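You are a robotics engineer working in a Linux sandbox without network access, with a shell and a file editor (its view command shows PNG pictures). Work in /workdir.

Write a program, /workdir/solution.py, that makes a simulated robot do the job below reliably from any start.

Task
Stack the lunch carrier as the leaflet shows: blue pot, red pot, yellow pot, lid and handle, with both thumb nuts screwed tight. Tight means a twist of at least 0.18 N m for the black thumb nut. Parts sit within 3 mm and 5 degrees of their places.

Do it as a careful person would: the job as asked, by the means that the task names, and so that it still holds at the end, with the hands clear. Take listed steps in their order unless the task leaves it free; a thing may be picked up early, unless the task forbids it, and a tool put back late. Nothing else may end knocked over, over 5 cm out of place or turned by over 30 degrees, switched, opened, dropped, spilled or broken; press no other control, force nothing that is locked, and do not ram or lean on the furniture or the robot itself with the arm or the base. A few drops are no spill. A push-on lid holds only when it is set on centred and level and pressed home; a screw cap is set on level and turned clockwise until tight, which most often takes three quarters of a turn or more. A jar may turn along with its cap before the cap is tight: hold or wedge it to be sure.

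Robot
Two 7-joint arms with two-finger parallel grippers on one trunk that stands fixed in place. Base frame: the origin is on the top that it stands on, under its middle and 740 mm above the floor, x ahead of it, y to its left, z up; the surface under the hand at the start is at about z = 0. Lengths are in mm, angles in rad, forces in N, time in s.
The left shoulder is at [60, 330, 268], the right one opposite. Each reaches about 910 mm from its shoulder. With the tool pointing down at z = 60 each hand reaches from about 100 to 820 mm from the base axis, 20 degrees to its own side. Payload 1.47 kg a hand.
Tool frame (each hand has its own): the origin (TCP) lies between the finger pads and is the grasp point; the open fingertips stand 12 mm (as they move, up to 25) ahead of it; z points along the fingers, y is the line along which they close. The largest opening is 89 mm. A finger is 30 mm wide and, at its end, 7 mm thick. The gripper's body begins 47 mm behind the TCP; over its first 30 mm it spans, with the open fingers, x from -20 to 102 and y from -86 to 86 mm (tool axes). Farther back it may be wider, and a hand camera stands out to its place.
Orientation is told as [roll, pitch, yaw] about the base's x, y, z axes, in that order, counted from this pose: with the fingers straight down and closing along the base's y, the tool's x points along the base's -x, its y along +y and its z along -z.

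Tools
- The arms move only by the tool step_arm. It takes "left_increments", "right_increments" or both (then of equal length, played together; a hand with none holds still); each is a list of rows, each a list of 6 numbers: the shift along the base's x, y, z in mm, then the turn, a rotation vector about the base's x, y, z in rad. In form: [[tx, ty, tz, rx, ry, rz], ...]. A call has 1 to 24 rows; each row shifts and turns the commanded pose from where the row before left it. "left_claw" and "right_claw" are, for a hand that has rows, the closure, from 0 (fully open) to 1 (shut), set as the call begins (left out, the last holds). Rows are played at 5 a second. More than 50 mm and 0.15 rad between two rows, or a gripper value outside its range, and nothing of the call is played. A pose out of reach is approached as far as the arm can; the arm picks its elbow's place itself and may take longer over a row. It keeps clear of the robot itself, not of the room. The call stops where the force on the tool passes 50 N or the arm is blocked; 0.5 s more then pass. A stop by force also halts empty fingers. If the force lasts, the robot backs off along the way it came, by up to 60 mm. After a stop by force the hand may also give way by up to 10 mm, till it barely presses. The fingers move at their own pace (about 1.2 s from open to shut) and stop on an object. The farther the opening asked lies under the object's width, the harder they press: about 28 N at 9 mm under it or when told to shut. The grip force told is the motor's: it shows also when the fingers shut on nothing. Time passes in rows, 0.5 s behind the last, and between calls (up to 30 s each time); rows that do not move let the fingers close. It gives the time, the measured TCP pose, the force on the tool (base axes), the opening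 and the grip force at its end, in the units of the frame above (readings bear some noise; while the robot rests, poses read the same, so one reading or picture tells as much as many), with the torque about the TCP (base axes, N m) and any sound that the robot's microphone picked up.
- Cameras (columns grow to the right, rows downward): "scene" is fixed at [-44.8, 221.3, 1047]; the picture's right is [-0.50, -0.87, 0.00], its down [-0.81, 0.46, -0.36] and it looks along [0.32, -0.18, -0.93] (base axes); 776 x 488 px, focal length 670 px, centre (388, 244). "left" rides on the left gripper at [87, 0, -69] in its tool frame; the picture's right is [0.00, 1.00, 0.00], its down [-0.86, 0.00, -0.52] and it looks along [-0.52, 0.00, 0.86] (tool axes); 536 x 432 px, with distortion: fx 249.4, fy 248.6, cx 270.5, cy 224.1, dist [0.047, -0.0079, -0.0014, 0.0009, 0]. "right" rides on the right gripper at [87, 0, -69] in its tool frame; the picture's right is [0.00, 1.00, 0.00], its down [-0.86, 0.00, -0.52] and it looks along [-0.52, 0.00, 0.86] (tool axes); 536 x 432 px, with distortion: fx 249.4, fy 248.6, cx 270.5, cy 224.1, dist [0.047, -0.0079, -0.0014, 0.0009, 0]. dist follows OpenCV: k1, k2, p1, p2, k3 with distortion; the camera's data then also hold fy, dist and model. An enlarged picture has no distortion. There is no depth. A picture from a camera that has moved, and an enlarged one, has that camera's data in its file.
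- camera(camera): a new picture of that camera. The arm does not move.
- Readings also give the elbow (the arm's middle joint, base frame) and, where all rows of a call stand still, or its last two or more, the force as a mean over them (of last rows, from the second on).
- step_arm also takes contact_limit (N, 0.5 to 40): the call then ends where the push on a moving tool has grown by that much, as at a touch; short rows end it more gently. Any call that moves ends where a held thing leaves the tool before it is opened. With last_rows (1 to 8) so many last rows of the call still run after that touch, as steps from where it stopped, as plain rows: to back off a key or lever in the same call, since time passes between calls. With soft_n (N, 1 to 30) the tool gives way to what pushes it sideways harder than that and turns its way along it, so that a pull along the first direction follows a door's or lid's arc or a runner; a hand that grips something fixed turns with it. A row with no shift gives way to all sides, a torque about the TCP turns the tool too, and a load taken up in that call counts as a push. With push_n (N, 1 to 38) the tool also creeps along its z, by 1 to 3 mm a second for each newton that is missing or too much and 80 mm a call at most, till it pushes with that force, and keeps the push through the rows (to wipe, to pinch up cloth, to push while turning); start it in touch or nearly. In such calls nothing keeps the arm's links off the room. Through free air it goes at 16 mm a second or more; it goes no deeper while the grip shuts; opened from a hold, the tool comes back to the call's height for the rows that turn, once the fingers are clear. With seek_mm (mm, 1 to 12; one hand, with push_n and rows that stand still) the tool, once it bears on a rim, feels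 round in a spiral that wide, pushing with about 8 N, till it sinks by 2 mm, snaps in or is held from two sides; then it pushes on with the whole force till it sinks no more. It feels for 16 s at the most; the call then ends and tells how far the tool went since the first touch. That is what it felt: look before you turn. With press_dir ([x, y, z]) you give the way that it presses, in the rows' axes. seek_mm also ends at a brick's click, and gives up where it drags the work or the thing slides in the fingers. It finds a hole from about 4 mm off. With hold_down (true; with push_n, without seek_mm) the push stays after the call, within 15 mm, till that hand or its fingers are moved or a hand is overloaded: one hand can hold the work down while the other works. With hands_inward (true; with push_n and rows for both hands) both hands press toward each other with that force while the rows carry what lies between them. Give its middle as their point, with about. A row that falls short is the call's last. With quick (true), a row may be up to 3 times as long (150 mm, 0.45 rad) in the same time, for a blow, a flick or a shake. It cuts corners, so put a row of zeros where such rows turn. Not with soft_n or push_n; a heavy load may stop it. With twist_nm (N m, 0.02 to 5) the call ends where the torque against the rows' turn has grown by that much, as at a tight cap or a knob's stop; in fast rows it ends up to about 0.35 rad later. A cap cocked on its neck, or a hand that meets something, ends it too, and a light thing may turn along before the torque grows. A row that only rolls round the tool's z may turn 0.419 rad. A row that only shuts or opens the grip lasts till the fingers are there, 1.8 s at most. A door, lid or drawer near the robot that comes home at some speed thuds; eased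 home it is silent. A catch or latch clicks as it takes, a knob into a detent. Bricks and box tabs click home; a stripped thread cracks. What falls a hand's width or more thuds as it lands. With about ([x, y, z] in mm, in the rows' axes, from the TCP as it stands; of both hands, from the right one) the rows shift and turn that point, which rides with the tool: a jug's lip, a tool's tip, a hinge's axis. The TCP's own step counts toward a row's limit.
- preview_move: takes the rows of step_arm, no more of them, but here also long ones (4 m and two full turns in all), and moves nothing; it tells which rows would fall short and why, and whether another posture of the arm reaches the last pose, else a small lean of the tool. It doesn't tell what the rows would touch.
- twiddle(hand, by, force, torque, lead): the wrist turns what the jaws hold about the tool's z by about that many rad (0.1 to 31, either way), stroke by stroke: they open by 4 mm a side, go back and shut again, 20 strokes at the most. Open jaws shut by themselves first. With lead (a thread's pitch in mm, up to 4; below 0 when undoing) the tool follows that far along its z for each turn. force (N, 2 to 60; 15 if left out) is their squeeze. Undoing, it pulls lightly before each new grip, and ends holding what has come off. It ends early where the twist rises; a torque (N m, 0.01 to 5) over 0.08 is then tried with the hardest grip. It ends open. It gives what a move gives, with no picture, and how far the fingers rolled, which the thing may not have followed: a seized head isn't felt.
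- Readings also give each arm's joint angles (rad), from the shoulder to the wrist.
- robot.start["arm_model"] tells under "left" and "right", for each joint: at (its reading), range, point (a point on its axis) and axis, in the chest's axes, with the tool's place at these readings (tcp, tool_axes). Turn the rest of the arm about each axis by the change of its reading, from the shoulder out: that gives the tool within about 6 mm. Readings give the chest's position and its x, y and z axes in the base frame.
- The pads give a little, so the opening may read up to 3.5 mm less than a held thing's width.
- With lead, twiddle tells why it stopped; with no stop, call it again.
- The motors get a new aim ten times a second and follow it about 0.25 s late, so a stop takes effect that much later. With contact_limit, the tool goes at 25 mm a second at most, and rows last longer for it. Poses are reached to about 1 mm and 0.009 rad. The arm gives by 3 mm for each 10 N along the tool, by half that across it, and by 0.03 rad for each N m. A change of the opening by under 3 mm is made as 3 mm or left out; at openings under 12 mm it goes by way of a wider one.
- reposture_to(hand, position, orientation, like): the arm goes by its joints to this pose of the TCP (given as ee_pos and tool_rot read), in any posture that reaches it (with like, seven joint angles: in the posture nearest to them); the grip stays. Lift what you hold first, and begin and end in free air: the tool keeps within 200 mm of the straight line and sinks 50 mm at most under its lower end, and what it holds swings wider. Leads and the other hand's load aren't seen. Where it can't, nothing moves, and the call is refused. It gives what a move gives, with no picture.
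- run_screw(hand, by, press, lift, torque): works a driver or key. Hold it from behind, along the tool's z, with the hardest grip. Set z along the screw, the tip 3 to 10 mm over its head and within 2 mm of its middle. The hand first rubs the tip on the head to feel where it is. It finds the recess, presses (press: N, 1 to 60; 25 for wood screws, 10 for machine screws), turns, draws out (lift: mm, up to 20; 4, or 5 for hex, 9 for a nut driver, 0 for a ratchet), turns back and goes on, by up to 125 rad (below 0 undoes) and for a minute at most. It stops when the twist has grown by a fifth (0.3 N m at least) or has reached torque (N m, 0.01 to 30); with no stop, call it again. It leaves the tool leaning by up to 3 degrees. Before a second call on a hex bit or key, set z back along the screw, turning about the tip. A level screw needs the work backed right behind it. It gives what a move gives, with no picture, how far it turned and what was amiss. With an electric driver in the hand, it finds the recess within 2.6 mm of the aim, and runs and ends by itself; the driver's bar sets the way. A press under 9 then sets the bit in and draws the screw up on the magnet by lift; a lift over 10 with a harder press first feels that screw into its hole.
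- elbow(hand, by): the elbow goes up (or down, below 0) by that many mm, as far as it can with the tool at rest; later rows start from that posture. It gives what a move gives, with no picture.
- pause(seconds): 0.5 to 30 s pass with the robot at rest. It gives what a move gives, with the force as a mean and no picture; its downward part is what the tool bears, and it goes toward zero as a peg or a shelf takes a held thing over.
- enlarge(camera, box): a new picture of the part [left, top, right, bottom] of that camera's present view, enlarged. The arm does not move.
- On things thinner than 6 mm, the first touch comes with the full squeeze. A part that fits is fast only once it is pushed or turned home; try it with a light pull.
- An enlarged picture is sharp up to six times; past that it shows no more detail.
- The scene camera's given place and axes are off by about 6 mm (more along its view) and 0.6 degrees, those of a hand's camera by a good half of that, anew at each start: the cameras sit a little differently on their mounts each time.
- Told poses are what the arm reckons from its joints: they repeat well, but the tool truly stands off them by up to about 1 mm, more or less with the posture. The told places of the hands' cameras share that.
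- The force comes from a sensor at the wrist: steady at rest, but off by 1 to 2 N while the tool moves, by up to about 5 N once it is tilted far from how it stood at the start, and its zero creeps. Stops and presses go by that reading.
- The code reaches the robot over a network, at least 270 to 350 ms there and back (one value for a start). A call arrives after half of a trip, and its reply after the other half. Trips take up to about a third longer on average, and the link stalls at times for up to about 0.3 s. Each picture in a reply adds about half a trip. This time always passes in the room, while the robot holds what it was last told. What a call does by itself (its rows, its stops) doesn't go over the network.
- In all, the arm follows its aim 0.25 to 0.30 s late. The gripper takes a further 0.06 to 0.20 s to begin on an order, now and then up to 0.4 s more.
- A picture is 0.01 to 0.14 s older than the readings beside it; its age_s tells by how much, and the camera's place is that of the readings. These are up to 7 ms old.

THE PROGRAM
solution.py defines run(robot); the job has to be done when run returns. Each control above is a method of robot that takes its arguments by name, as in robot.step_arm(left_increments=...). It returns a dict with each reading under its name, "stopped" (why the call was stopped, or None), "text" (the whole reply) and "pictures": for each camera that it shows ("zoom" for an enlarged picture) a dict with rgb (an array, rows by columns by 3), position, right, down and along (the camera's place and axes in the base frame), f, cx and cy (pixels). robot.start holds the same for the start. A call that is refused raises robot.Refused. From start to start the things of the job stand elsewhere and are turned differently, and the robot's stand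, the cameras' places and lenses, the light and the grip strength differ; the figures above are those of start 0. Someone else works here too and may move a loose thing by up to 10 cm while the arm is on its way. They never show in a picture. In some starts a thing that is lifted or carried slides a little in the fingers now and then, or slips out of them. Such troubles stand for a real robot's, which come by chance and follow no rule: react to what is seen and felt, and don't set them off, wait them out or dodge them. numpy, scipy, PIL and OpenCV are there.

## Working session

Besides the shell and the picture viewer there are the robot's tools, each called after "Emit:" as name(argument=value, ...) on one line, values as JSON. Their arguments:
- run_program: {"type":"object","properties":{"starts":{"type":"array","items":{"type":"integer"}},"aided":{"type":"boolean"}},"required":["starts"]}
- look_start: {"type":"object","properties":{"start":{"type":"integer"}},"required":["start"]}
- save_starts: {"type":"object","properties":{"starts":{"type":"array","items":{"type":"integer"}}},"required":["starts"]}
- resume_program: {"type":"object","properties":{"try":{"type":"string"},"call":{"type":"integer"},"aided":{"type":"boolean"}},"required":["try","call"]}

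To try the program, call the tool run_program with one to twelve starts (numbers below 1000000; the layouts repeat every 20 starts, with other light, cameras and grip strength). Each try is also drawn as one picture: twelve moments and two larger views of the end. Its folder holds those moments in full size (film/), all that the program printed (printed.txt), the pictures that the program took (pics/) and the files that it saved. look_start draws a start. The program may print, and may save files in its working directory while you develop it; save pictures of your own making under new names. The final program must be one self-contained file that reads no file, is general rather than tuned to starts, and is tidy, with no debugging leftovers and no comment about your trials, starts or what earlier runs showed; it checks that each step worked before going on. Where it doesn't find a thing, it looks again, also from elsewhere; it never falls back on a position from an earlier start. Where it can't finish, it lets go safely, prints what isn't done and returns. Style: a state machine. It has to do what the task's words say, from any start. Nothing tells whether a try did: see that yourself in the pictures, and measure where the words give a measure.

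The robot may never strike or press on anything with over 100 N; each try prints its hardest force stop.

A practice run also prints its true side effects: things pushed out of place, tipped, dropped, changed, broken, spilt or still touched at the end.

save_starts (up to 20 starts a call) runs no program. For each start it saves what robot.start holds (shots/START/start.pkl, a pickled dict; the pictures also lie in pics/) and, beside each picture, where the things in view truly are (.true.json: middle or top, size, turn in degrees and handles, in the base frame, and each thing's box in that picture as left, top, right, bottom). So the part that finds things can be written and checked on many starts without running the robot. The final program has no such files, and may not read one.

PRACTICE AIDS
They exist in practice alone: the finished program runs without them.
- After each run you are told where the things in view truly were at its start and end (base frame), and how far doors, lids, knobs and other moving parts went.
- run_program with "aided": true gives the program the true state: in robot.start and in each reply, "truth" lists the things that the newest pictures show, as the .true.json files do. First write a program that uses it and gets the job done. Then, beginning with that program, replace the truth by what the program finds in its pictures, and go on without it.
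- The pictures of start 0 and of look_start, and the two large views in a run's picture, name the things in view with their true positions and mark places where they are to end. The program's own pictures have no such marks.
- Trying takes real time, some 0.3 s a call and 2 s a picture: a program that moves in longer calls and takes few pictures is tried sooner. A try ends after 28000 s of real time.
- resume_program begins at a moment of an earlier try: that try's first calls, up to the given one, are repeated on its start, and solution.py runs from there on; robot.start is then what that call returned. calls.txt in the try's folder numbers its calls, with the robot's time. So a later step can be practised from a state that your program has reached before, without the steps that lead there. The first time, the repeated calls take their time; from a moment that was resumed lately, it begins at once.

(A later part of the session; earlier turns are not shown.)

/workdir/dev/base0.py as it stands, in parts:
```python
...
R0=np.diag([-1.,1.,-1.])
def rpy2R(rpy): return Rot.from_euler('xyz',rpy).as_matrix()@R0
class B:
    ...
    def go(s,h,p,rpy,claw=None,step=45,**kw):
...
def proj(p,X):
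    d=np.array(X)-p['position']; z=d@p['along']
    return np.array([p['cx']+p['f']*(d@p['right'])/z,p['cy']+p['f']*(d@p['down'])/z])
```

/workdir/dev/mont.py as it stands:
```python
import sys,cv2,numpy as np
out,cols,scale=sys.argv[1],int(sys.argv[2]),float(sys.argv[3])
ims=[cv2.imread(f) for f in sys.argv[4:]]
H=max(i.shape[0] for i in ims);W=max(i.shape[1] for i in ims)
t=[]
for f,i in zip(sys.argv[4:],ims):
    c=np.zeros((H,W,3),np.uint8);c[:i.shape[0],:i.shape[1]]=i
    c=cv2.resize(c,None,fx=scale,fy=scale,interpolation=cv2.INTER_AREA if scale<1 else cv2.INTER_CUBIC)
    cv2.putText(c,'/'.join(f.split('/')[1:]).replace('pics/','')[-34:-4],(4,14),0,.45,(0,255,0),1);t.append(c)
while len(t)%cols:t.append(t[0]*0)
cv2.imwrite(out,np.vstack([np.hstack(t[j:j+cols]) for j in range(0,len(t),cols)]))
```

View /workdir/tmp/a.png

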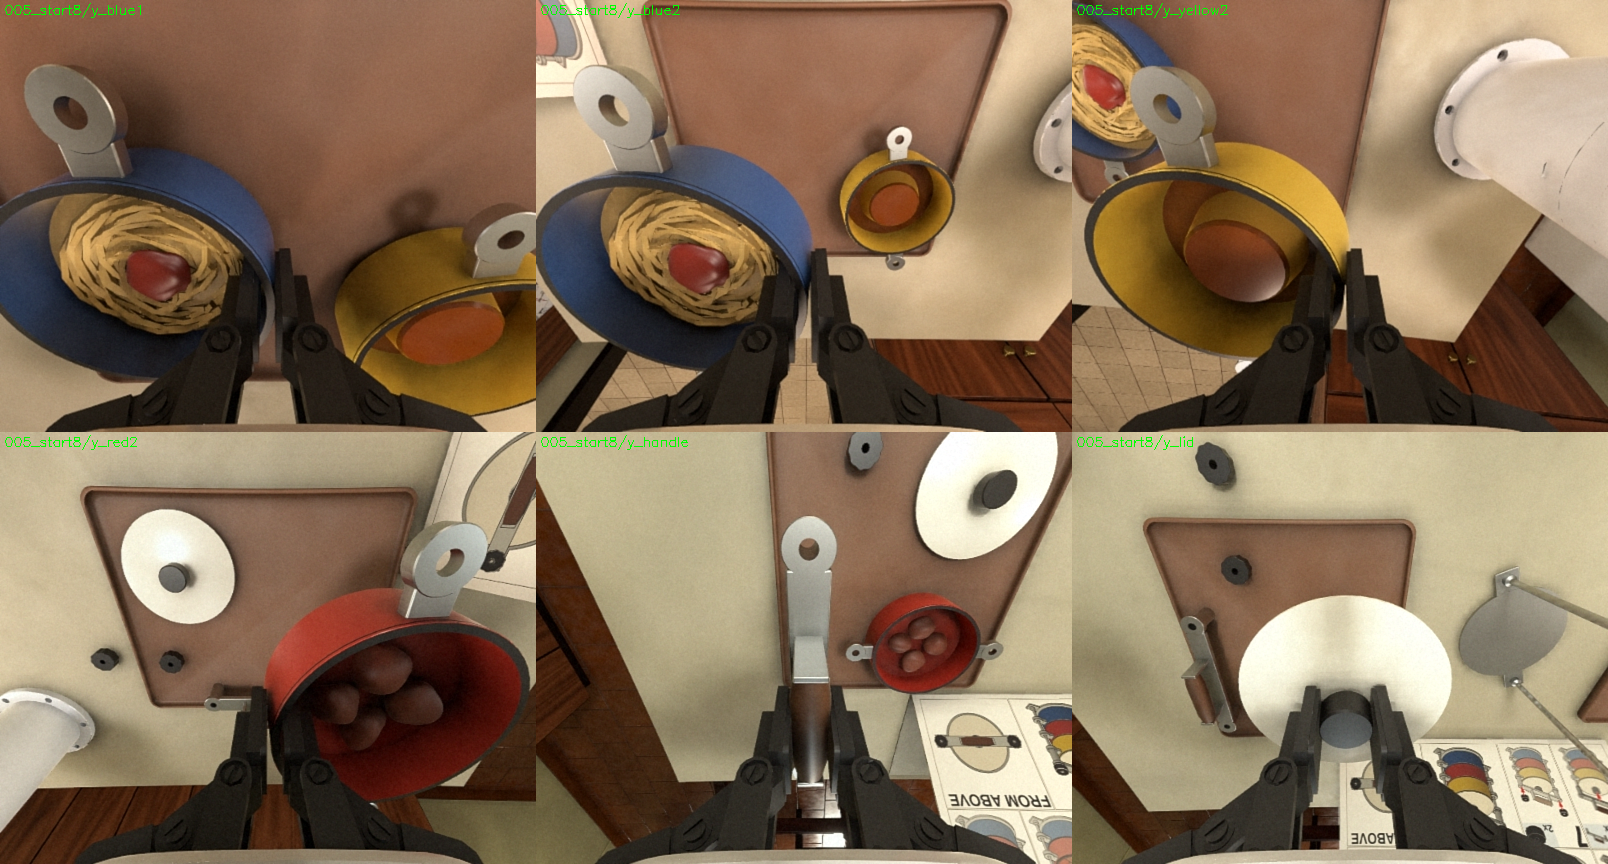

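View /workdir/tmp/b.png

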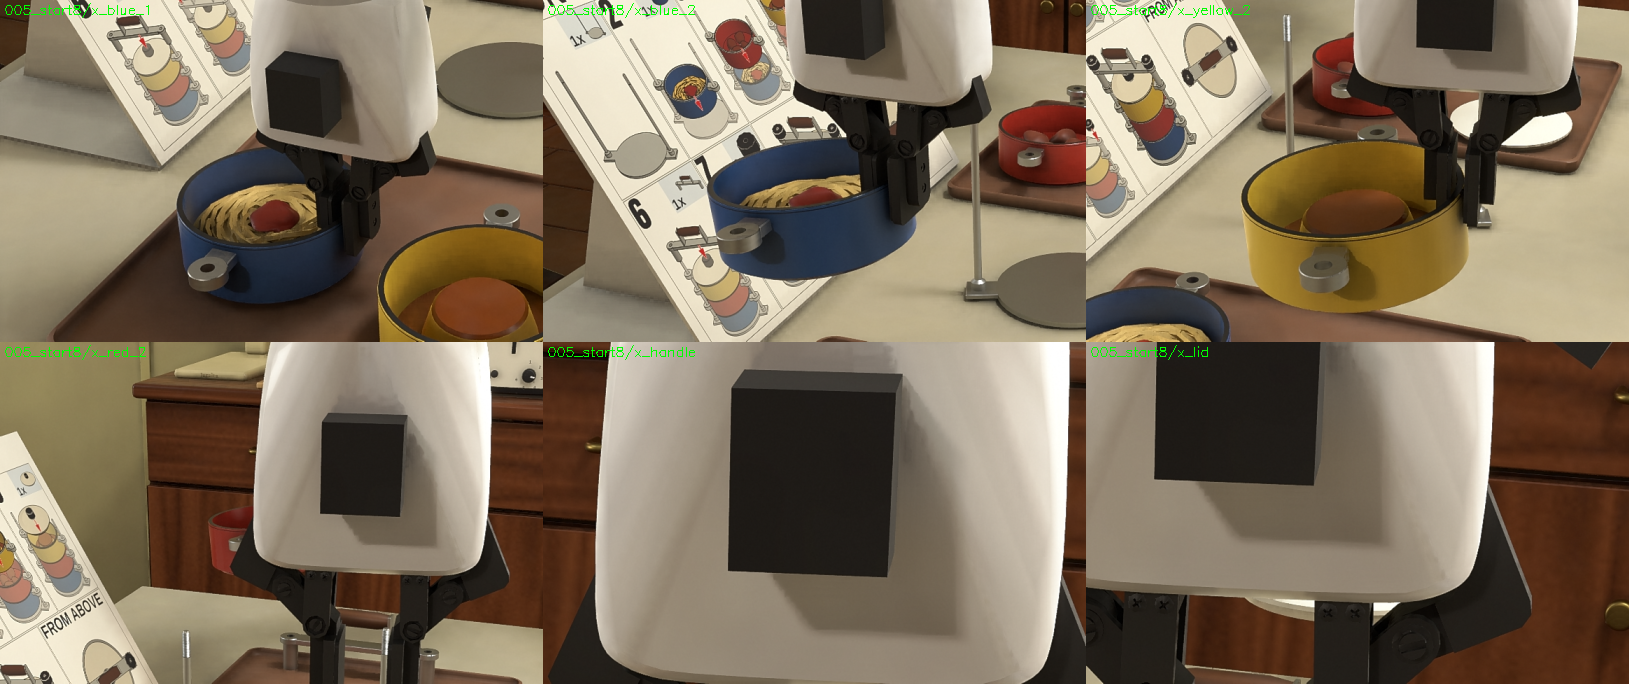

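```bash
cd /workdir
cat dev/base0.py > solution.py; cat >> solution.py <<'E'
def run(robot):
    b=B(robot)
    h='right'
    def prev(h,p,rpy):
        p0,Ra=b.cmd[h]; Rb=rpy2R(rpy)
        e0=Rot.from_matrix(Ra@R0).as_euler('xyz')
        rows=[]
        n=8; last=Ra
        for i in range(1,n+1):
            Ri=rpy2R(e0+(np.array(rpy)-e0)*i/n); rv=Rot.from_matrix(Ri@last.T).as_rotvec(); last=Ri
            rows.append([(p[0]-p0[0])/n,(p[1]-p0[1])/n,0]+list(rv))
        rows+= [[0,0,(p[2]-p0[2])/6,0,0,0]]*6
        r=robot.preview_move(**{h+'_increments':rows}); print(h,p,rpy,'->',{k:v for k,v in r.items() if k not in('truth','pictures')})
    b.go('right',[250,-150,230],[0,0,0],claw=.5)
    for p in ([73,-231,25],[76,-162,25],[61,-175,25],[82,-115,25]):
        for yaw in (0,-1.57):
            prev('right',p,[0,0,yaw])
    prev('right',[73,-231,25],[-0.3,0,0])
    prev('right',[73,-231,25],[0,-0.3,-1.57])
    prev('right',[73,-231,25],[0,0.3,-1.57])
    # convergence
    rng=np.random.default_rng(0)
    for k in range(4):
        tgt=np.array([380,100,230])+rng.uniform(-40,40,3); yaw=rng.uniform(-2,0)
        b.go('left',[380,420,300],[0,0,0.5]) if k==0 else None
        b.go('right',tgt,[0,0,yaw])
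        for it in range(5):
            l=b.last; e=tgt-np.array(l['right_ee_pos']); rv=Rot.from_matrix(rpy2R([0,0,yaw])@rpy2R(l['right_tool_rot']).T).as_rotvec()
            print('  err',e.round(1),rv.round(3))
            if k<2: b.last=robot.step_arm(right_increments=[list(e)+list(rv)])
            else: b.last=robot.step_arm(right_increments=[[0]*6])
E
```

```text
(no output)
```

Emit:
run_program(starts=[12], aided=true)

```text
start 12: the program ran to its end; ended at 38 s after 37 calls; force stops 0; side effects: none; picture: runs/006_start12/film.png
truly, at the start (base frame, mm): lunch carrier frame middle [337.0, 147.0, 88.0], turned 35.0 degrees; blue lunch pot middle [375.0, 406.0, 27.0], turned -86.0 degrees; red lunch pot middle [393.0, -85.0, 27.0], turned -90.0 degrees; yellow lunch pot middle [229.0, 395.0, 27.0], turned -86.0 degrees; white lunch pot lid middle [245.0, -57.0, 21.0], turned -90.0 degrees; carrying handle middle [340.0, -213.0, 41.0], turned 0.0 degrees; black thumb nut middle [76.0, -162.0, 8.0], turned 11.0 degrees; black thumb nut middle [73.0, -231.0, 8.0], turned -66.0 degrees; lunch carrier leaflet middle [585.0, 145.0, 133.0], turned -90.0 degrees; brown parts tray middle [320.0, -115.0, 9.0], turned -90.0 degrees; brown parts tray middle [302.0, 401.0, 7.0], turned -86.0 degrees
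truly, at the end (base frame, mm): lunch carrier frame middle [337.0, 147.0, 88.0], turned 35.0 degrees; blue lunch pot middle [375.0, 406.0, 27.0], turned -86.0 degrees; red lunch pot middle [393.0, -85.0, 27.0], turned -90.0 degrees; yellow lunch pot middle [229.0, 395.0, 27.0], turned -86.0 degrees; white lunch pot lid middle [245.0, -57.0, 21.0], turned -90.0 degrees; carrying handle middle [340.0, -213.0, 41.0], turned 0.0 degrees; black thumb nut middle [76.0, -162.0, 8.0], turned 11.0 degrees; black thumb nut middle [73.0, -231.0, 8.0], turned -66.0 degrees; lunch carrier leaflet middle [585.0, 145.0, 133.0], turned -90.0 degrees; brown parts tray middle [302.0, 401.0, 7.0], turned -86.0 degrees; brown parts tray middle [320.0, -115.0, 9.0], turned -90.0 degrees
 14 (row 8: the arm would meet the robot's body; short by 23.0 mm and 0.035 rad; no clear posture reaches the last pose from here)"}
right [73, -231, 25] [0, -0.3, -1.57] -> {'stopped': None, 'text': "right hand would fall short: row 14 (row 14: the arm would meet the robot's body; short by 7.0 mm and 0.0 rad; another posture of the arm reaches the last pose)", 'right hand would fall short': "row 14 (row 14: the arm would meet the robot's body; short by 7.0 mm and 0.0 rad; another posture of the arm reaches the last pose)"}
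right [73, -231, 25] [0, 0.3, -1.57] -> {'stopped': None, 'text': "right hand would fall short: row 7, 8, 9, 10, 11, 12, 13, 14 (row 7: the arm would meet the robot's body; short by 17.0 mm and 0.157 rad; no clear posture reaches the last pose from here)", 'right hand would fall short': "row 7, 8, 9, 10, 11, 12, 13, 14 (row 7: the arm would meet the robot's body; short by 17.0 mm and 0.157 rad; no clear posture reaches the last pose from here)"}
left 6.8 [379.1, 420.3, 300.2] [-0.007, 0.0, 0.499] F [0.0, -0.3, 0.1] T [0.05, 0.01, 0.0] op 88.8 0.0 stop None []
right 10.7 [391.4, 81.1, 193.5] [-0.002, -0.003, -1.97] F [0.0, 0.0, -0.1] T [0.0, 0.0, 0.0] op 44.8 0.0 stop None []
  err [-0.4  0.5 -0.2] [ 0.002 -0.003  0.003]
  err [ 0.3 -0.2 -0.5] [-0.001  0.003 -0.005]
  err [ 0.2 -0.1 -0.4] [-0.001  0.003 -0.003]
  err [-0.3  0.3 -0.3] [-0.001 -0.002  0.002]
  err [-0.1  0.4 -0.1] [ 0.001 -0.003  0.002]
right 18.7 [405.7, 133.5, 237.6] [0.004, 0.0, -0.536] F [-0.1, -0.5, -0.2] T [0.08, -0.02, 0.01] op 44.8 0.0 stop None []
  err [-0.6 -0.5  0.9] [-0.003  0.002 -0.005]
  err [0.6 0.2 0.4] [ 0.002 -0.005  0.005]
  err [ 0.1 -0.6 -1.1] [-0.003  0.002 -0.003]
  err [-0.   0.9  0.7] [-0.003  0.002 -0.003]
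  err [ 0.4 -1.1 -0.4] [ 0.008 -0.     0.005]
right 26.6 [383.6, 134.5, 254.6] [-0.002, 0.003, -1.995] F [-0.1, -0.3, -0.2] T [0.05, -0.01, 0.0] op 44.8 0.0 stop None []
  err [-0.1  0.3  0.7] [-0.004 -0.001  0.   ]
  err [-0.  -0.1  0.5] [-0.004 -0.001 -0.002]
  err [-0.  -0.2  0.5] [-0.004 -0.001 -0.002]
  err [-0.  -0.1  0.5] [-0.004 -0.001 -0.002]
  err [-0.  -0.1  0.5] [-0.004 -0.001 -0.002]
right 33.0 [408.8, 63.1, 247.6] [-0.002, 0.007, -1.649] F [-0.1, 0.1, -0.1] T [-0.02, -0.02, 0.0] op 44.8 0.0 stop None []
  err [-0.2 -0.4  0.8] [-0.007 -0.001  0.   ]
  err [-0.2 -0.4  0.6] [-0.005  0.     0.004]
  err [-0.2 -0.4  0.6] [-0.005  0.     0.004]
  err [-0.2 -0.4  0.6] [-0.005  0.     0.004]
  err [-0.2 -0.4  0.6] [-0.005  0.     0.004]
```

```bash
cd /workdir; head -13 runs/006_start12/printed.txt | cut -c1-900
```

```text
right 1.7 [250.0, -150.1, 230.1] [0.0, -0.007, -0.002] F [0.3, 0.1, 0.2] T [-0.01, 0.04, 0.01] op 44.8 0.0 stop None []
right [73, -231, 25] [0, 0, 0] -> {'stopped': None, 'text': "right hand would fall short: row 6, 7, 8, 12, 13, 14 (row 6: the arm would meet the robot's body; short by 8.0 mm and 0.0 rad; no clear posture reaches the last pose from here)", 'right hand would fall short': "row 6, 7, 8, 12, 13, 14 (row 6: the arm would meet the robot's body; short by 8.0 mm and 0.0 rad; no clear posture reaches the last pose from here)"}
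right [73, -231, 25] [0, 0, -1.57] -> {'stopped': None, 'text': "right hand would fall short: row 9, 10, 11, 12, 13, 14 (row 9: the arm would meet the robot's body; short by 33.0 mm and 0.0 rad; no clear posture reaches the last pose from here; it does with the tool turned by [-0.192, 0.192, 0.0] rad about the base axes)", 'right hand would fall short': "row 9, 10, 11, 12, 13, 14 (row 9: the arm would meet the robot's body; short by 33.0 mm and 0.0 rad; no clear posture reaches the last pose from here; it does with the tool turned by [-0.192, 0.192, 0.0] rad about the base axes)"}
right [76, -162, 25] [0, 0, 0] -> {'stopped': None, 'text': 'right hand would fall short: row 14 (row 14: joint 2, 4 at its end (1 is at the shoulder); short by 26.0 mm and 0.0 rad; another posture of the arm reaches the last pose)', 'right hand would fall short': 'row 14 (row 14: joint 2, 4 at its end (1 is at the shoulder); short by 26.0 mm and 0.0 rad; another posture of the arm reaches the last pose)'}
right [76, -162, 25] [0, 0, -1.57] -> {'stopped': None, 'text': 'right hand would fall short: row 14 (row 14: joint 2, 4 at its end (1 is at the shoulder); short by 26.0 mm and 0.0 rad; another posture of the arm reaches the last pose)', 'right hand would fall short': 'row 14 (row 14: joint 2, 4 at its end (1 is at the shoulder); short by 26.0 mm and 0.0 rad; another posture of the arm reaches the last pose)'}
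right [61, -175, 25] [0, 0, 0] -> {'stopped': None, 'text': 'right hand would fall short: row 13, 14 (row 13: joint 2, 4 at its end (1 is at the shoulder); short by 16.0 mm and 0.0 rad; another posture of the arm reaches the last pose)', 'right hand would fall short': 'row 13, 14 (row 13: joint 2, 4 at its end (1 is at the shoulder); short by 16.0 mm and 0.0 rad; another posture of the arm reaches the last pose)'}
right [61, -175, 25] [0, 0, -1.57] -> {'stopped': None, 'text': 'right hand would fall short: row 13, 14 (row 13: joint 2, 4 at its end (1 is at the shoulder); short by 18.0 mm and 0.0 rad; another posture of the arm reaches the last pose)', 'right hand would fall short': 'row 13, 14 (row 13: joint 2, 4 at its end (1 is at the shoulder); short by 18.0 mm and 0.0 rad; another posture of the arm reaches the last pose)'}
right [82, -115, 25] [0, 0, 0] -> {'stopped': None, 'text': 'every row is in reach', 'every row is in reach': ''}
right [82, -115, 25] [0, 0, -1.57] -> {'stopped': None, 'text': 'every row is in reach', 'every row is in reach': ''}
right [73, -231, 25] [-0.3, 0, 0] -> {'stopped': None, 'text': "right hand would fall short: row 8, 9, 10, 11, 12, 13, 14 (row 8: the arm would meet the robot's body; short by 23.0 mm and 0.035 rad; no clear posture reaches the last pose from here)", 'right hand would fall short': "row 8, 9, 10, 11, 12, 13, 14 (row 8: the arm would meet the robot's body; short by 23.0 mm and 0.035 rad; no clear posture reaches the last pose from here)"}
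right [73, -231, 25] [0, -0.3, -1.57] -> {'stopped': None, 'text': "right hand would fall short: row 14 (row 14: the arm would meet the robot's body; short by 7.0 mm and 0.0 rad; another posture of the arm reaches the last pose)", 'right hand would fall short': "row 14 (row 14: the arm would meet the robot's body; short by 7.0 mm and 0.0 rad; another posture of the arm reaches the last pose)"}
right [73, -231, 25] [0, 0.3, -1.57] -> {'stopped': None, 'text': "right hand would fall short: row 7, 8, 9, 10, 11, 12, 13, 14 (row 7: the arm would meet the robot's body; short by 17.0 mm and 0.157 rad; no clear posture reaches the last pose from here)", 'right hand would fall short': "row 7, 8, 9, 10, 11, 12, 13, 14 (row 7: the arm would meet the robot's body; short by 17.0 mm and 0.157 rad; no clear posture reaches the last pose from here)"}
left 6.8 [379.1, 420.3, 300.2] [-0.007, 0.0, 0.499] F [0.0, -0.3, 0.1] T [0.05, 0.01, 0.0] op 88.8 0.0 stop None []
```

```bash
cd /workdir
cat dev/base0.py > solution.py; cat >> solution.py <<'E'
def run(robot):
    b=B(robot)
    T={t['name']:t for t in robot.start['truth']}
    data=[]
    def view(h,name,X,yaw,pitch,dist,rad):
        R=rpy2R([0,pitch,yaw]); d=R@np.array([-0.40,0,0.917])
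        p=np.array(X)-dist*d-R@np.array([86.3,0,-70])
        # turn by yaw explicitly
        cur=Rot.from_matrix(b.cmd[h][1]@R0).as_euler('xyz')
        b.go(h,p,[0,pitch,yaw])
        l=b.last; Rm=rpy2R(l[h+'_tool_rot']); pm=np.array(l[h+'_ee_pos'])
        cam=dict(position=pm+Rm@[86.3,0,-70],right=Rm@[0,1,0],down=Rm@[-.856,0,-.517],along=Rm@[-.517,0,.856],f=249.4,cx=270.5,cy=224.1)
        u=proj(cam,X); half=max(45,rad*249/dist)
        z=robot.enlarge(camera=h,box=[int(max(0,u[0]-half)),int(max(0,u[1]-half*.81)),int(min(536,u[0]+half)),int(min(432,u[1]+half*.81))])
        data.append(dict(name=name,hand=h,pic=z['pictures']['zoom'],pos=z[h+'_ee_pos'],rot=z[h+'_tool_rot'],truth=T[name]))
    for h,sg in(('left',1),('right',-1)):
        items=[('lunch carrier frame',340,135),('blue lunch pot',220,110)] if h=='left' else [('red lunch pot',220,110),('carrying handle',220,110),('white lunch pot lid',200,80),('black thumb nut',190,30)]
        for k,(name,dist,rad) in enumerate(items):
            seq=[(0.0,0),(0.8,0.4),(1.6,-0.1),(2.4,0.3),(3.2,0),(4.0,0.4),(4.7,-0.1)]
            if k%2: seq=seq[::-1]
            p,R=b.cmd[h]; e=Rot.from_matrix(R@R0).as_euler('xyz')
            b.go(h,[p[0],p[1],300],e); c=T[name]['centre']; b.go(h,[c[0],c[1],300],e)
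            for yaw,pitch in seq: view(h,name,c,sg*yaw,pitch,dist,rad)
        if h=='left':
            b.go(h,[330,480,300],[0,0,0.3])
    pickle.dump(data,open('views.pkl','wb'))
    h='right'
    b.go(h,[330,-100,300],[0,0,-1.0])
    for k in range(3):
        tgt=np.array([350.+20*k,100,290]); yaw=-0.5*k
        b.go(h,tgt,[0,0,yaw]); b.go(h,tgt-[0,0,20],[0,0,yaw]); tgt=tgt-[0,0,20]
        for it in range(8):
            l=b.last; e=np.array(l['right_ee_pos'])-tgt; rv=Rot.from_matrix(rpy2R(l['right_tool_rot'])@rpy2R([0,0,yaw]).T).as_rotvec()
            print('  err',e.round(1),rv.round(3))
            b.last=robot.step_arm(right_increments=[[0,0,-3,0,0,0]],**({'contact_limit':3} if k else {})); tgt=tgt-[0,0,3]
        b.cmd[h]=(tgt,b.cmd[h][1])
E
```

```text
(no output)
```

Emit:
run_program(starts=[0], aided=true)

```text
start 0: the program crashed; ended at 4 s after 4 calls; force stops 0; side effects: none; picture: runs/007_start0/film.png
truly, at the start (base frame, mm): lunch carrier frame middle [363.0, 185.0, 88.0], turned -141.0 degrees; blue lunch pot middle [421.0, 484.0, 27.0], turned -82.0 degrees; red lunch pot middle [428.0, -59.0, 27.0], turned -91.0 degrees; yellow lunch pot middle [276.0, 464.0, 27.0], turned -82.0 degrees; white lunch pot lid middle [281.0, -27.0, 21.0], turned -91.0 degrees; carrying handle middle [372.0, -186.0, 41.0], turned -1.0 degrees; black thumb nut middle [185.0, -162.0, 8.0], turned -170.0 degrees; black thumb nut middle [290.0, -126.0, 13.0], turned 79.0 degrees; lunch carrier leaflet middle [635.0, 192.0, 133.0], turned -91.0 degrees; brown parts tray middle [355.0, -87.0, 9.0], turned -91.0 degrees; brown parts tray middle [349.0, 474.0, 7.0], turned -82.0 degrees
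truly, at the end (base frame, mm): lunch carrier frame middle [363.0, 185.0, 88.0], turned -141.0 degrees; blue lunch pot middle [421.0, 484.0, 27.0], turned -82.0 degrees; red lunch pot middle [428.0, -59.0, 27.0], turned -91.0 degrees; yellow lunch pot middle [276.0, 464.0, 27.0], turned -82.0 degrees; white lunch pot lid middle [281.0, -27.0, 21.0], turned -91.0 degrees; carrying handle middle [372.0, -186.0, 41.0], turned -1.0 degrees; black thumb nut middle [185.0, -162.0, 8.0], turned -170.0 degrees; black thumb nut middle [290.0, -126.0, 13.0], turned 79.0 degrees; brown parts tray middle [355.0, -87.0, 9.0], turned -91.0 degrees; lunch carrier leaflet middle [635.0, 192.0, 133.0], turned -91.0 degrees; brown parts tray middle [349.0, 474.0, 7.0], turned -82.0 degrees
left 0.9 [417.7, 197.4, 299.6] [-0.002, 0.0, -0.002] F [0.2, -0.2, 0.0] T [0.02, 0.02, 0.0] op 88.8 0.2 stop None []
left 2.2 [362.0, 185.2, 299.5] [-0.002, -0.002, 0.0] F [-0.3, 0.1, -0.1] T [0.0, -0.04, 0.0] op 88.8 0.1 stop None []
left 3.5 [313.1, 185.3, 330.0] [-0.004, -0.004, 0.0] F [0.0, 0.0, 0.1] T [-0.02, -0.01, -0.01] op 88.8 0.1 stop None []
Traceback (most recent call last):
  File "solution.py", line 50, in run
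    for yaw,pitch in seq: view(h,name,c,sg*yaw,pitch,dist,rad)
                          ~~~~^^^^^^^^^^^^^^^^^^^^^^^^^^^^^^^^
  File "solution.py", line 42, in view
    data.append(dict(name=name,hand=h,pic=z['pictures']['zoom'],pos=z[h+'_ee_pos'],rot=z[h+'_tool_rot'],truth=T[name]))
                                                                    ~^^^^^^^^^^^^^
KeyError: 'left_ee_pos'
```

```bash
cd /workdir; python3 - <<'E'
import pickle,numpy as np,cv2,sys
sys.path.insert(0,'dev')
from base0 import *
for i in range(0,20,4):
    s=pickle.load(open(f'shots/{i}/start.pkl','rb'))
    for h in('left','right'):
        p=s['pictures'][h];R=rpy2R(s[h+'_tool_rot'])
        print(i,h,(R.T@(p['position']-s[h+'_ee_pos'])).round(1),(R.T@p['along']).round(4),p['f'],p['cx'],p['cy'],p['dist'])
D=pickle.load(open('runs/007_start0/views.pkl','rb'))
t=[cv2.resize(d['pic']['rgb'][:,:,::-1],(220,178),interpolation=cv2.INTER_AREA) for d in D]
cv2.imwrite('tmp/a.png',np.vstack([np.hstack(t[j:j+7]) for j in range(0,len(t),7)]))
E
```

```text
0 left [ 85.7   0.4 -70. ] [-0.5173 -0.0013  0.8558] 249.4 270.5 224.1 [ 0.047  -0.0079 -0.0014  0.0009  0.    ]
0 right [ 86.3   0.2 -70. ] [-5.174e-01 -2.000e-04  8.557e-01] 249.4 270.5 224.1 [ 0.047  -0.0079 -0.0014  0.0009  0.    ]
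4 left [ 88.1  -0.4 -70.4] [-5.151e-01  2.000e-04  8.572e-01] 249.4 270.5 224.1 [ 0.047  -0.0079 -0.0014  0.0009  0.    ]
4 right [ 87.7  -0.4 -70.3] [-0.515  -0.0014  0.8572] 249.4 270.5 224.1 [ 0.047  -0.0079 -0.0014  0.0009  0.    ]
8 left [ 87.3   1.1 -69.9] [-0.5165 -0.001   0.8563] 249.4 270.5 224.1 [ 0.047  -0.0079 -0.0014  0.0009  0.    ]
8 right [ 87.4   0.5 -69.9] [-5.177e-01 -7.000e-04  8.555e-01] 249.4 270.5 224.1 [ 0.047  -0.0079 -0.0014  0.0009  0.    ]
12 left [ 88.1   0.8 -70.4] [-5.173e-01 -5.000e-04  8.558e-01] 249.4 270.5 224.1 [ 0.047  -0.0079 -0.0014  0.0009  0.    ]
12 right [ 87.6   0.2 -70.4] [-5.173e-01  2.000e-04  8.559e-01] 249.4 270.5 224.1 [ 0.047  -0.0079 -0.0014  0.0009  0.    ]
16 left [ 86.6  -1.5 -70.4] [-5.174e-01  1.000e-04  8.558e-01] 249.4 270.5 224.1 [ 0.047  -0.0079 -0.0014  0.0009  0.    ]
16 right [ 85.8  -0.9 -70.2] [-0.5172  0.0015  0.8559] 249.4 270.5 224.1 [ 0.047  -0.0079 -0.0014  0.0009  0.    ]Traceback (most recent call last):
  File "<stdin>", line 9, in <module>
FileNotFoundError: [Errno 2] No such file or directory: 'runs/007_start0/views.pkl'
```

View /workdir/tmp/a.png

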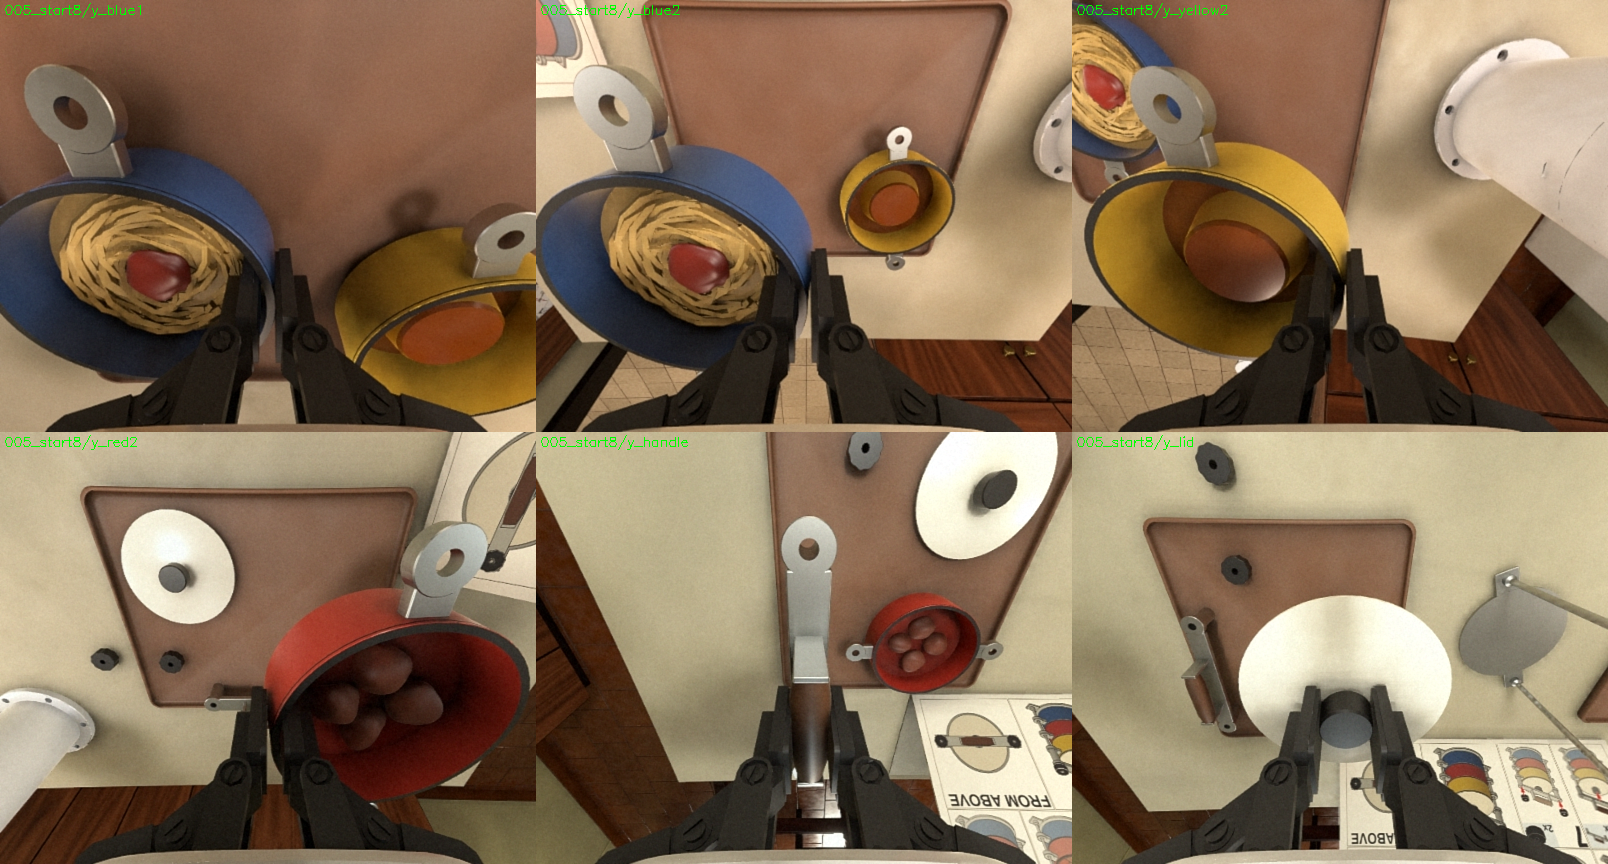

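```bash
cd /workdir; sed -i "s/pos=z\[h+'_ee_pos'\],rot=z\[h+'_tool_rot'\]/pos=l[h+'_ee_pos'],rot=l[h+'_tool_rot']/" solution.py
```

```text
(no output)
```

Emit:
run_program(starts=[0], aided=true)

```text
start 0: the program ran to its end; ended at 177 s after 128 calls; force stops 0; side effects: none; picture: runs/008_start0/film.png
truly, at the start (base frame, mm): lunch carrier frame middle [363.0, 185.0, 88.0], turned -141.0 degrees; blue lunch pot middle [421.0, 484.0, 27.0], turned -82.0 degrees; red lunch pot middle [428.0, -59.0, 27.0], turned -91.0 degrees; yellow lunch pot middle [276.0, 464.0, 27.0], turned -82.0 degrees; white lunch pot lid middle [281.0, -27.0, 21.0], turned -91.0 degrees; carrying handle middle [372.0, -186.0, 41.0], turned -1.0 degrees; black thumb nut middle [185.0, -162.0, 8.0], turned -170.0 degrees; black thumb nut middle [290.0, -126.0, 13.0], turned 79.0 degrees; lunch carrier leaflet middle [635.0, 192.0, 133.0], turned -91.0 degrees; brown parts tray middle [355.0, -87.0, 9.0], turned -91.0 degrees; brown parts tray middle [349.0, 474.0, 7.0], turned -82.0 degrees
truly, at the end (base frame, mm): lunch carrier frame middle [363.0, 185.0, 88.0], turned -141.0 degrees; blue lunch pot middle [421.0, 484.0, 27.0], turned -82.0 degrees; red lunch pot middle [428.0, -59.0, 27.0], turned -91.0 degrees; yellow lunch pot middle [276.0, 464.0, 27.0], turned -82.0 degrees; white lunch pot lid middle [281.0, -27.0, 21.0], turned -91.0 degrees; carrying handle middle [372.0, -186.0, 41.0], turned -1.0 degrees; black thumb nut middle [185.0, -162.0, 8.0], turned -170.0 degrees; black thumb nut middle [290.0, -126.0, 13.0], turned 79.0 degrees; brown parts tray middle [349.0, 474.0, 7.0], turned -82.0 degrees; lunch carrier leaflet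 middle [635.0, 192.0, 133.0], turned -91.0 degrees; brown parts tray middle [355.0, -87.0, 9.0], turned -91.0 degrees
0.1, 0.1] T [-0.01, -0.02, 0.01] op 88.8 0.1 stop None []
right 129.5 [259.6, -152.7, 108.9] [0.0, 0.302, -2.398] F [0.7, 0.4, -0.1] T [-0.06, 0.1, 0.0] op 88.8 0.0 stop None []
right 132.4 [290.1, -125.8, 117.4] [0.005, -0.098, -1.6] F [-0.5, -0.2, 0.3] T [0.04, -0.06, 0.01] op 88.8 0.0 stop None []
right 135.3 [324.2, -162.1, 104.1] [0.005, 0.405, -0.796] F [0.3, 0.1, 0.1] T [-0.05, 0.03, 0.02] op 88.8 0.0 stop None []
right 138.1 [300.2, -126.1, 116.2] [-0.002, -0.004, 0.002] F [-0.2, -0.5, -0.1] T [0.07, -0.03, 0.01] op 88.8 0.1 stop None []
right 141.2 [329.4, -100.8, 299.8] [0.003, 0.001, -1.0] F [-0.2, 0.0, -0.2] T [0.0, -0.04, 0.0] op 88.8 0.0 stop None []
right 143.7 [350.6, 99.4, 288.7] [-0.002, 0.002, 0.002] F [-0.3, -0.2, 0.1] T [0.03, -0.05, 0.01] op 88.8 0.1 stop None []
right 144.8 [349.6, 98.9, 269.0] [0.002, 0.002, 0.0] F [-0.2, -0.3, 0.1] T [0.05, -0.03, 0.01] op 88.8 0.1 stop None []
  err [-0.4 -1.1 -1. ] [ 0.002  0.002 -0.   ]
  err [ 0.1 -0.7 -1.1] [ 0.002  0.002 -0.   ]
  err [ 0.2 -0.9 -0.6] [ 0.002  0.002 -0.   ]
  err [ 0.1 -0.8 -1. ] [ 0.002  0.002 -0.   ]
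  err [ 0.1 -0.5 -1. ] [ 0.002  0.002 -0.   ]
  err [ 0.2 -0.6 -0.9] [ 0.002  0.002 -0.   ]
  err [ 0.3 -0.6 -1. ] [ 0.002  0.002 -0.   ]
  err [ 0.1 -0.9 -0.4] [ 0.002  0.002 -0.   ]
right 155.5 [370.2, 98.3, 289.7] [0.002, 0.002, -0.504] F [-0.1, -0.5, 0.1] T [0.07, -0.01, 0.01] op 88.8 0.0 stop None []
right 156.6 [369.8, 99.3, 269.8] [0.002, 0.004, -0.503] F [-0.4, -0.2, -0.1] T [0.04, -0.06, 0.0] op 88.8 0.1 stop None []
  err [-0.2 -0.7 -0.2] [ 0.004  0.003 -0.003]
  err [-0.3 -0.8 -0.7] [ 0.003  0.001 -0.003]
  err [-0.2 -0.9 -0.5] [ 0.003  0.001 -0.003]
  err [ 0.  -0.8 -0.4] [ 0.003  0.001 -0.003]
  err [-0.2 -0.9 -0.7] [ 0.003  0.001 -0.001]
  err [-0.4 -0.7 -0.7] [ 0.003  0.001 -0.001]
  err [-0.2 -0.7 -0.9] [ 0.003  0.001 -0.001]
  err [-0.3 -0.7 -1. ] [ 0.003  0.001 -0.001]
right 167.4 [390.6, 99.0, 289.9] [0.0, 0.003, -1.002] F [-0.4, -0.1, -0.2] T [0.01, -0.06, 0.0] op 88.8 0.1 stop None []
right 168.4 [389.4, 99.8, 269.0] [0.0, 0.003, -1.0] F [-0.4, -0.1, -0.3] T [0.02, -0.05, 0.0] op 88.8 0.0 stop None []
  err [-0.6 -0.2 -1. ] [ 0.003  0.002 -0.   ]
  err [-0.2 -0.9 -0.9] [ 0.003  0.002 -0.   ]
  err [-0.4 -0.7 -0.5] [0.002 0.001 0.   ]
  err [-0.1 -0.6 -0.7] [0.002 0.001 0.   ]
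  err [-0.3 -0.6 -0.7] [ 0.003  0.002 -0.   ]
  err [-0.1 -0.5 -0.5] [ 0.003  0.002 -0.   ]
  err [-0.1 -0.5 -0.6] [ 0.003  0.002 -0.   ]
  err [-0.2 -0.6 -0.5] [ 0.003  0.002 -0.   ]
```

```bash
cd /workdir; python3 - <<'E'
import pickle,numpy as np,cv2,sys
sys.path.insert(0,'dev')
from base0 import *
D=pickle.load(open('runs/008_start0/views.pkl','rb'))
for d in D[::3]:
    p=d['pic'];R=rpy2R(d['rot']); print(d['hand'],d['rot'],(R.T@(p['position']-d['pos'])).round(1),(R.T@p['along']).round(4))
t=[cv2.resize(d['pic']['rgb'][:,:,::-1],(220,178),interpolation=cv2.INTER_AREA) for d in D]
cv2.imwrite('tmp/a.png',np.vstack([np.hstack(t[j:j+7]) for j in range(0,len(t),7)]))
E
```

```text
left [-0.004, -0.004, 0.0] [ 85.2   0.2 -70. ] [-5.141e-01  2.000e-04  8.578e-01]
left [0.002, 0.3, 2.4] [ 88.1  -0.7 -69.7] [-0.5182 -0.0012  0.8553]
left [-0.002, -0.099, -1.583] [ 87.1   0.7 -69.7] [-5.192e-01  8.000e-04  8.546e-01]
left [0.004, 0.003, -3.082] [ 87.6  -0.2 -69.7] [-5.165e-01 -2.000e-04  8.563e-01]
left [-0.003, 0.403, 0.798] [ 86.2  -0.2 -69.7] [-0.5174 -0.0009  0.8559]
right [0.0, 0.403, -0.799] [ 86.4   0.8 -69.8] [-0.5192  0.0011  0.8547]
right [0.004, 0.0, 3.082] [ 87.   -0.5 -69.7] [-0.5158  0.0009  0.8567]
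right [0.0, -0.098, 1.579] [ 86.7  -0.3 -69.7] [-0.5162 -0.0011  0.8564]
right [0.002, 0.304, -2.397] [ 87.8   0.5 -69.7] [-0.5185 -0.001   0.8551]
right [0.0, 0.0, 0.001] [ 86.    0.2 -70.2] [-0.5176 -0.0014  0.8556]
right [0.0, -0.101, -1.601] [ 87.3   0.7 -69.8] [-0.5181  0.0034  0.8554]
right [-0.007, 0.398, 2.278] [ 87.3  -1.1 -69.8] [-0.5172  0.0022  0.8559]
right [-0.003, 0.398, 2.281] [ 87.4  -0.3 -69.7] [-5.175e-01 -7.000e-04  8.556e-01]
right [0.005, -0.098, -1.6] [ 87.2   0.4 -70. ] [-0.5189 -0.0016  0.8549]
```

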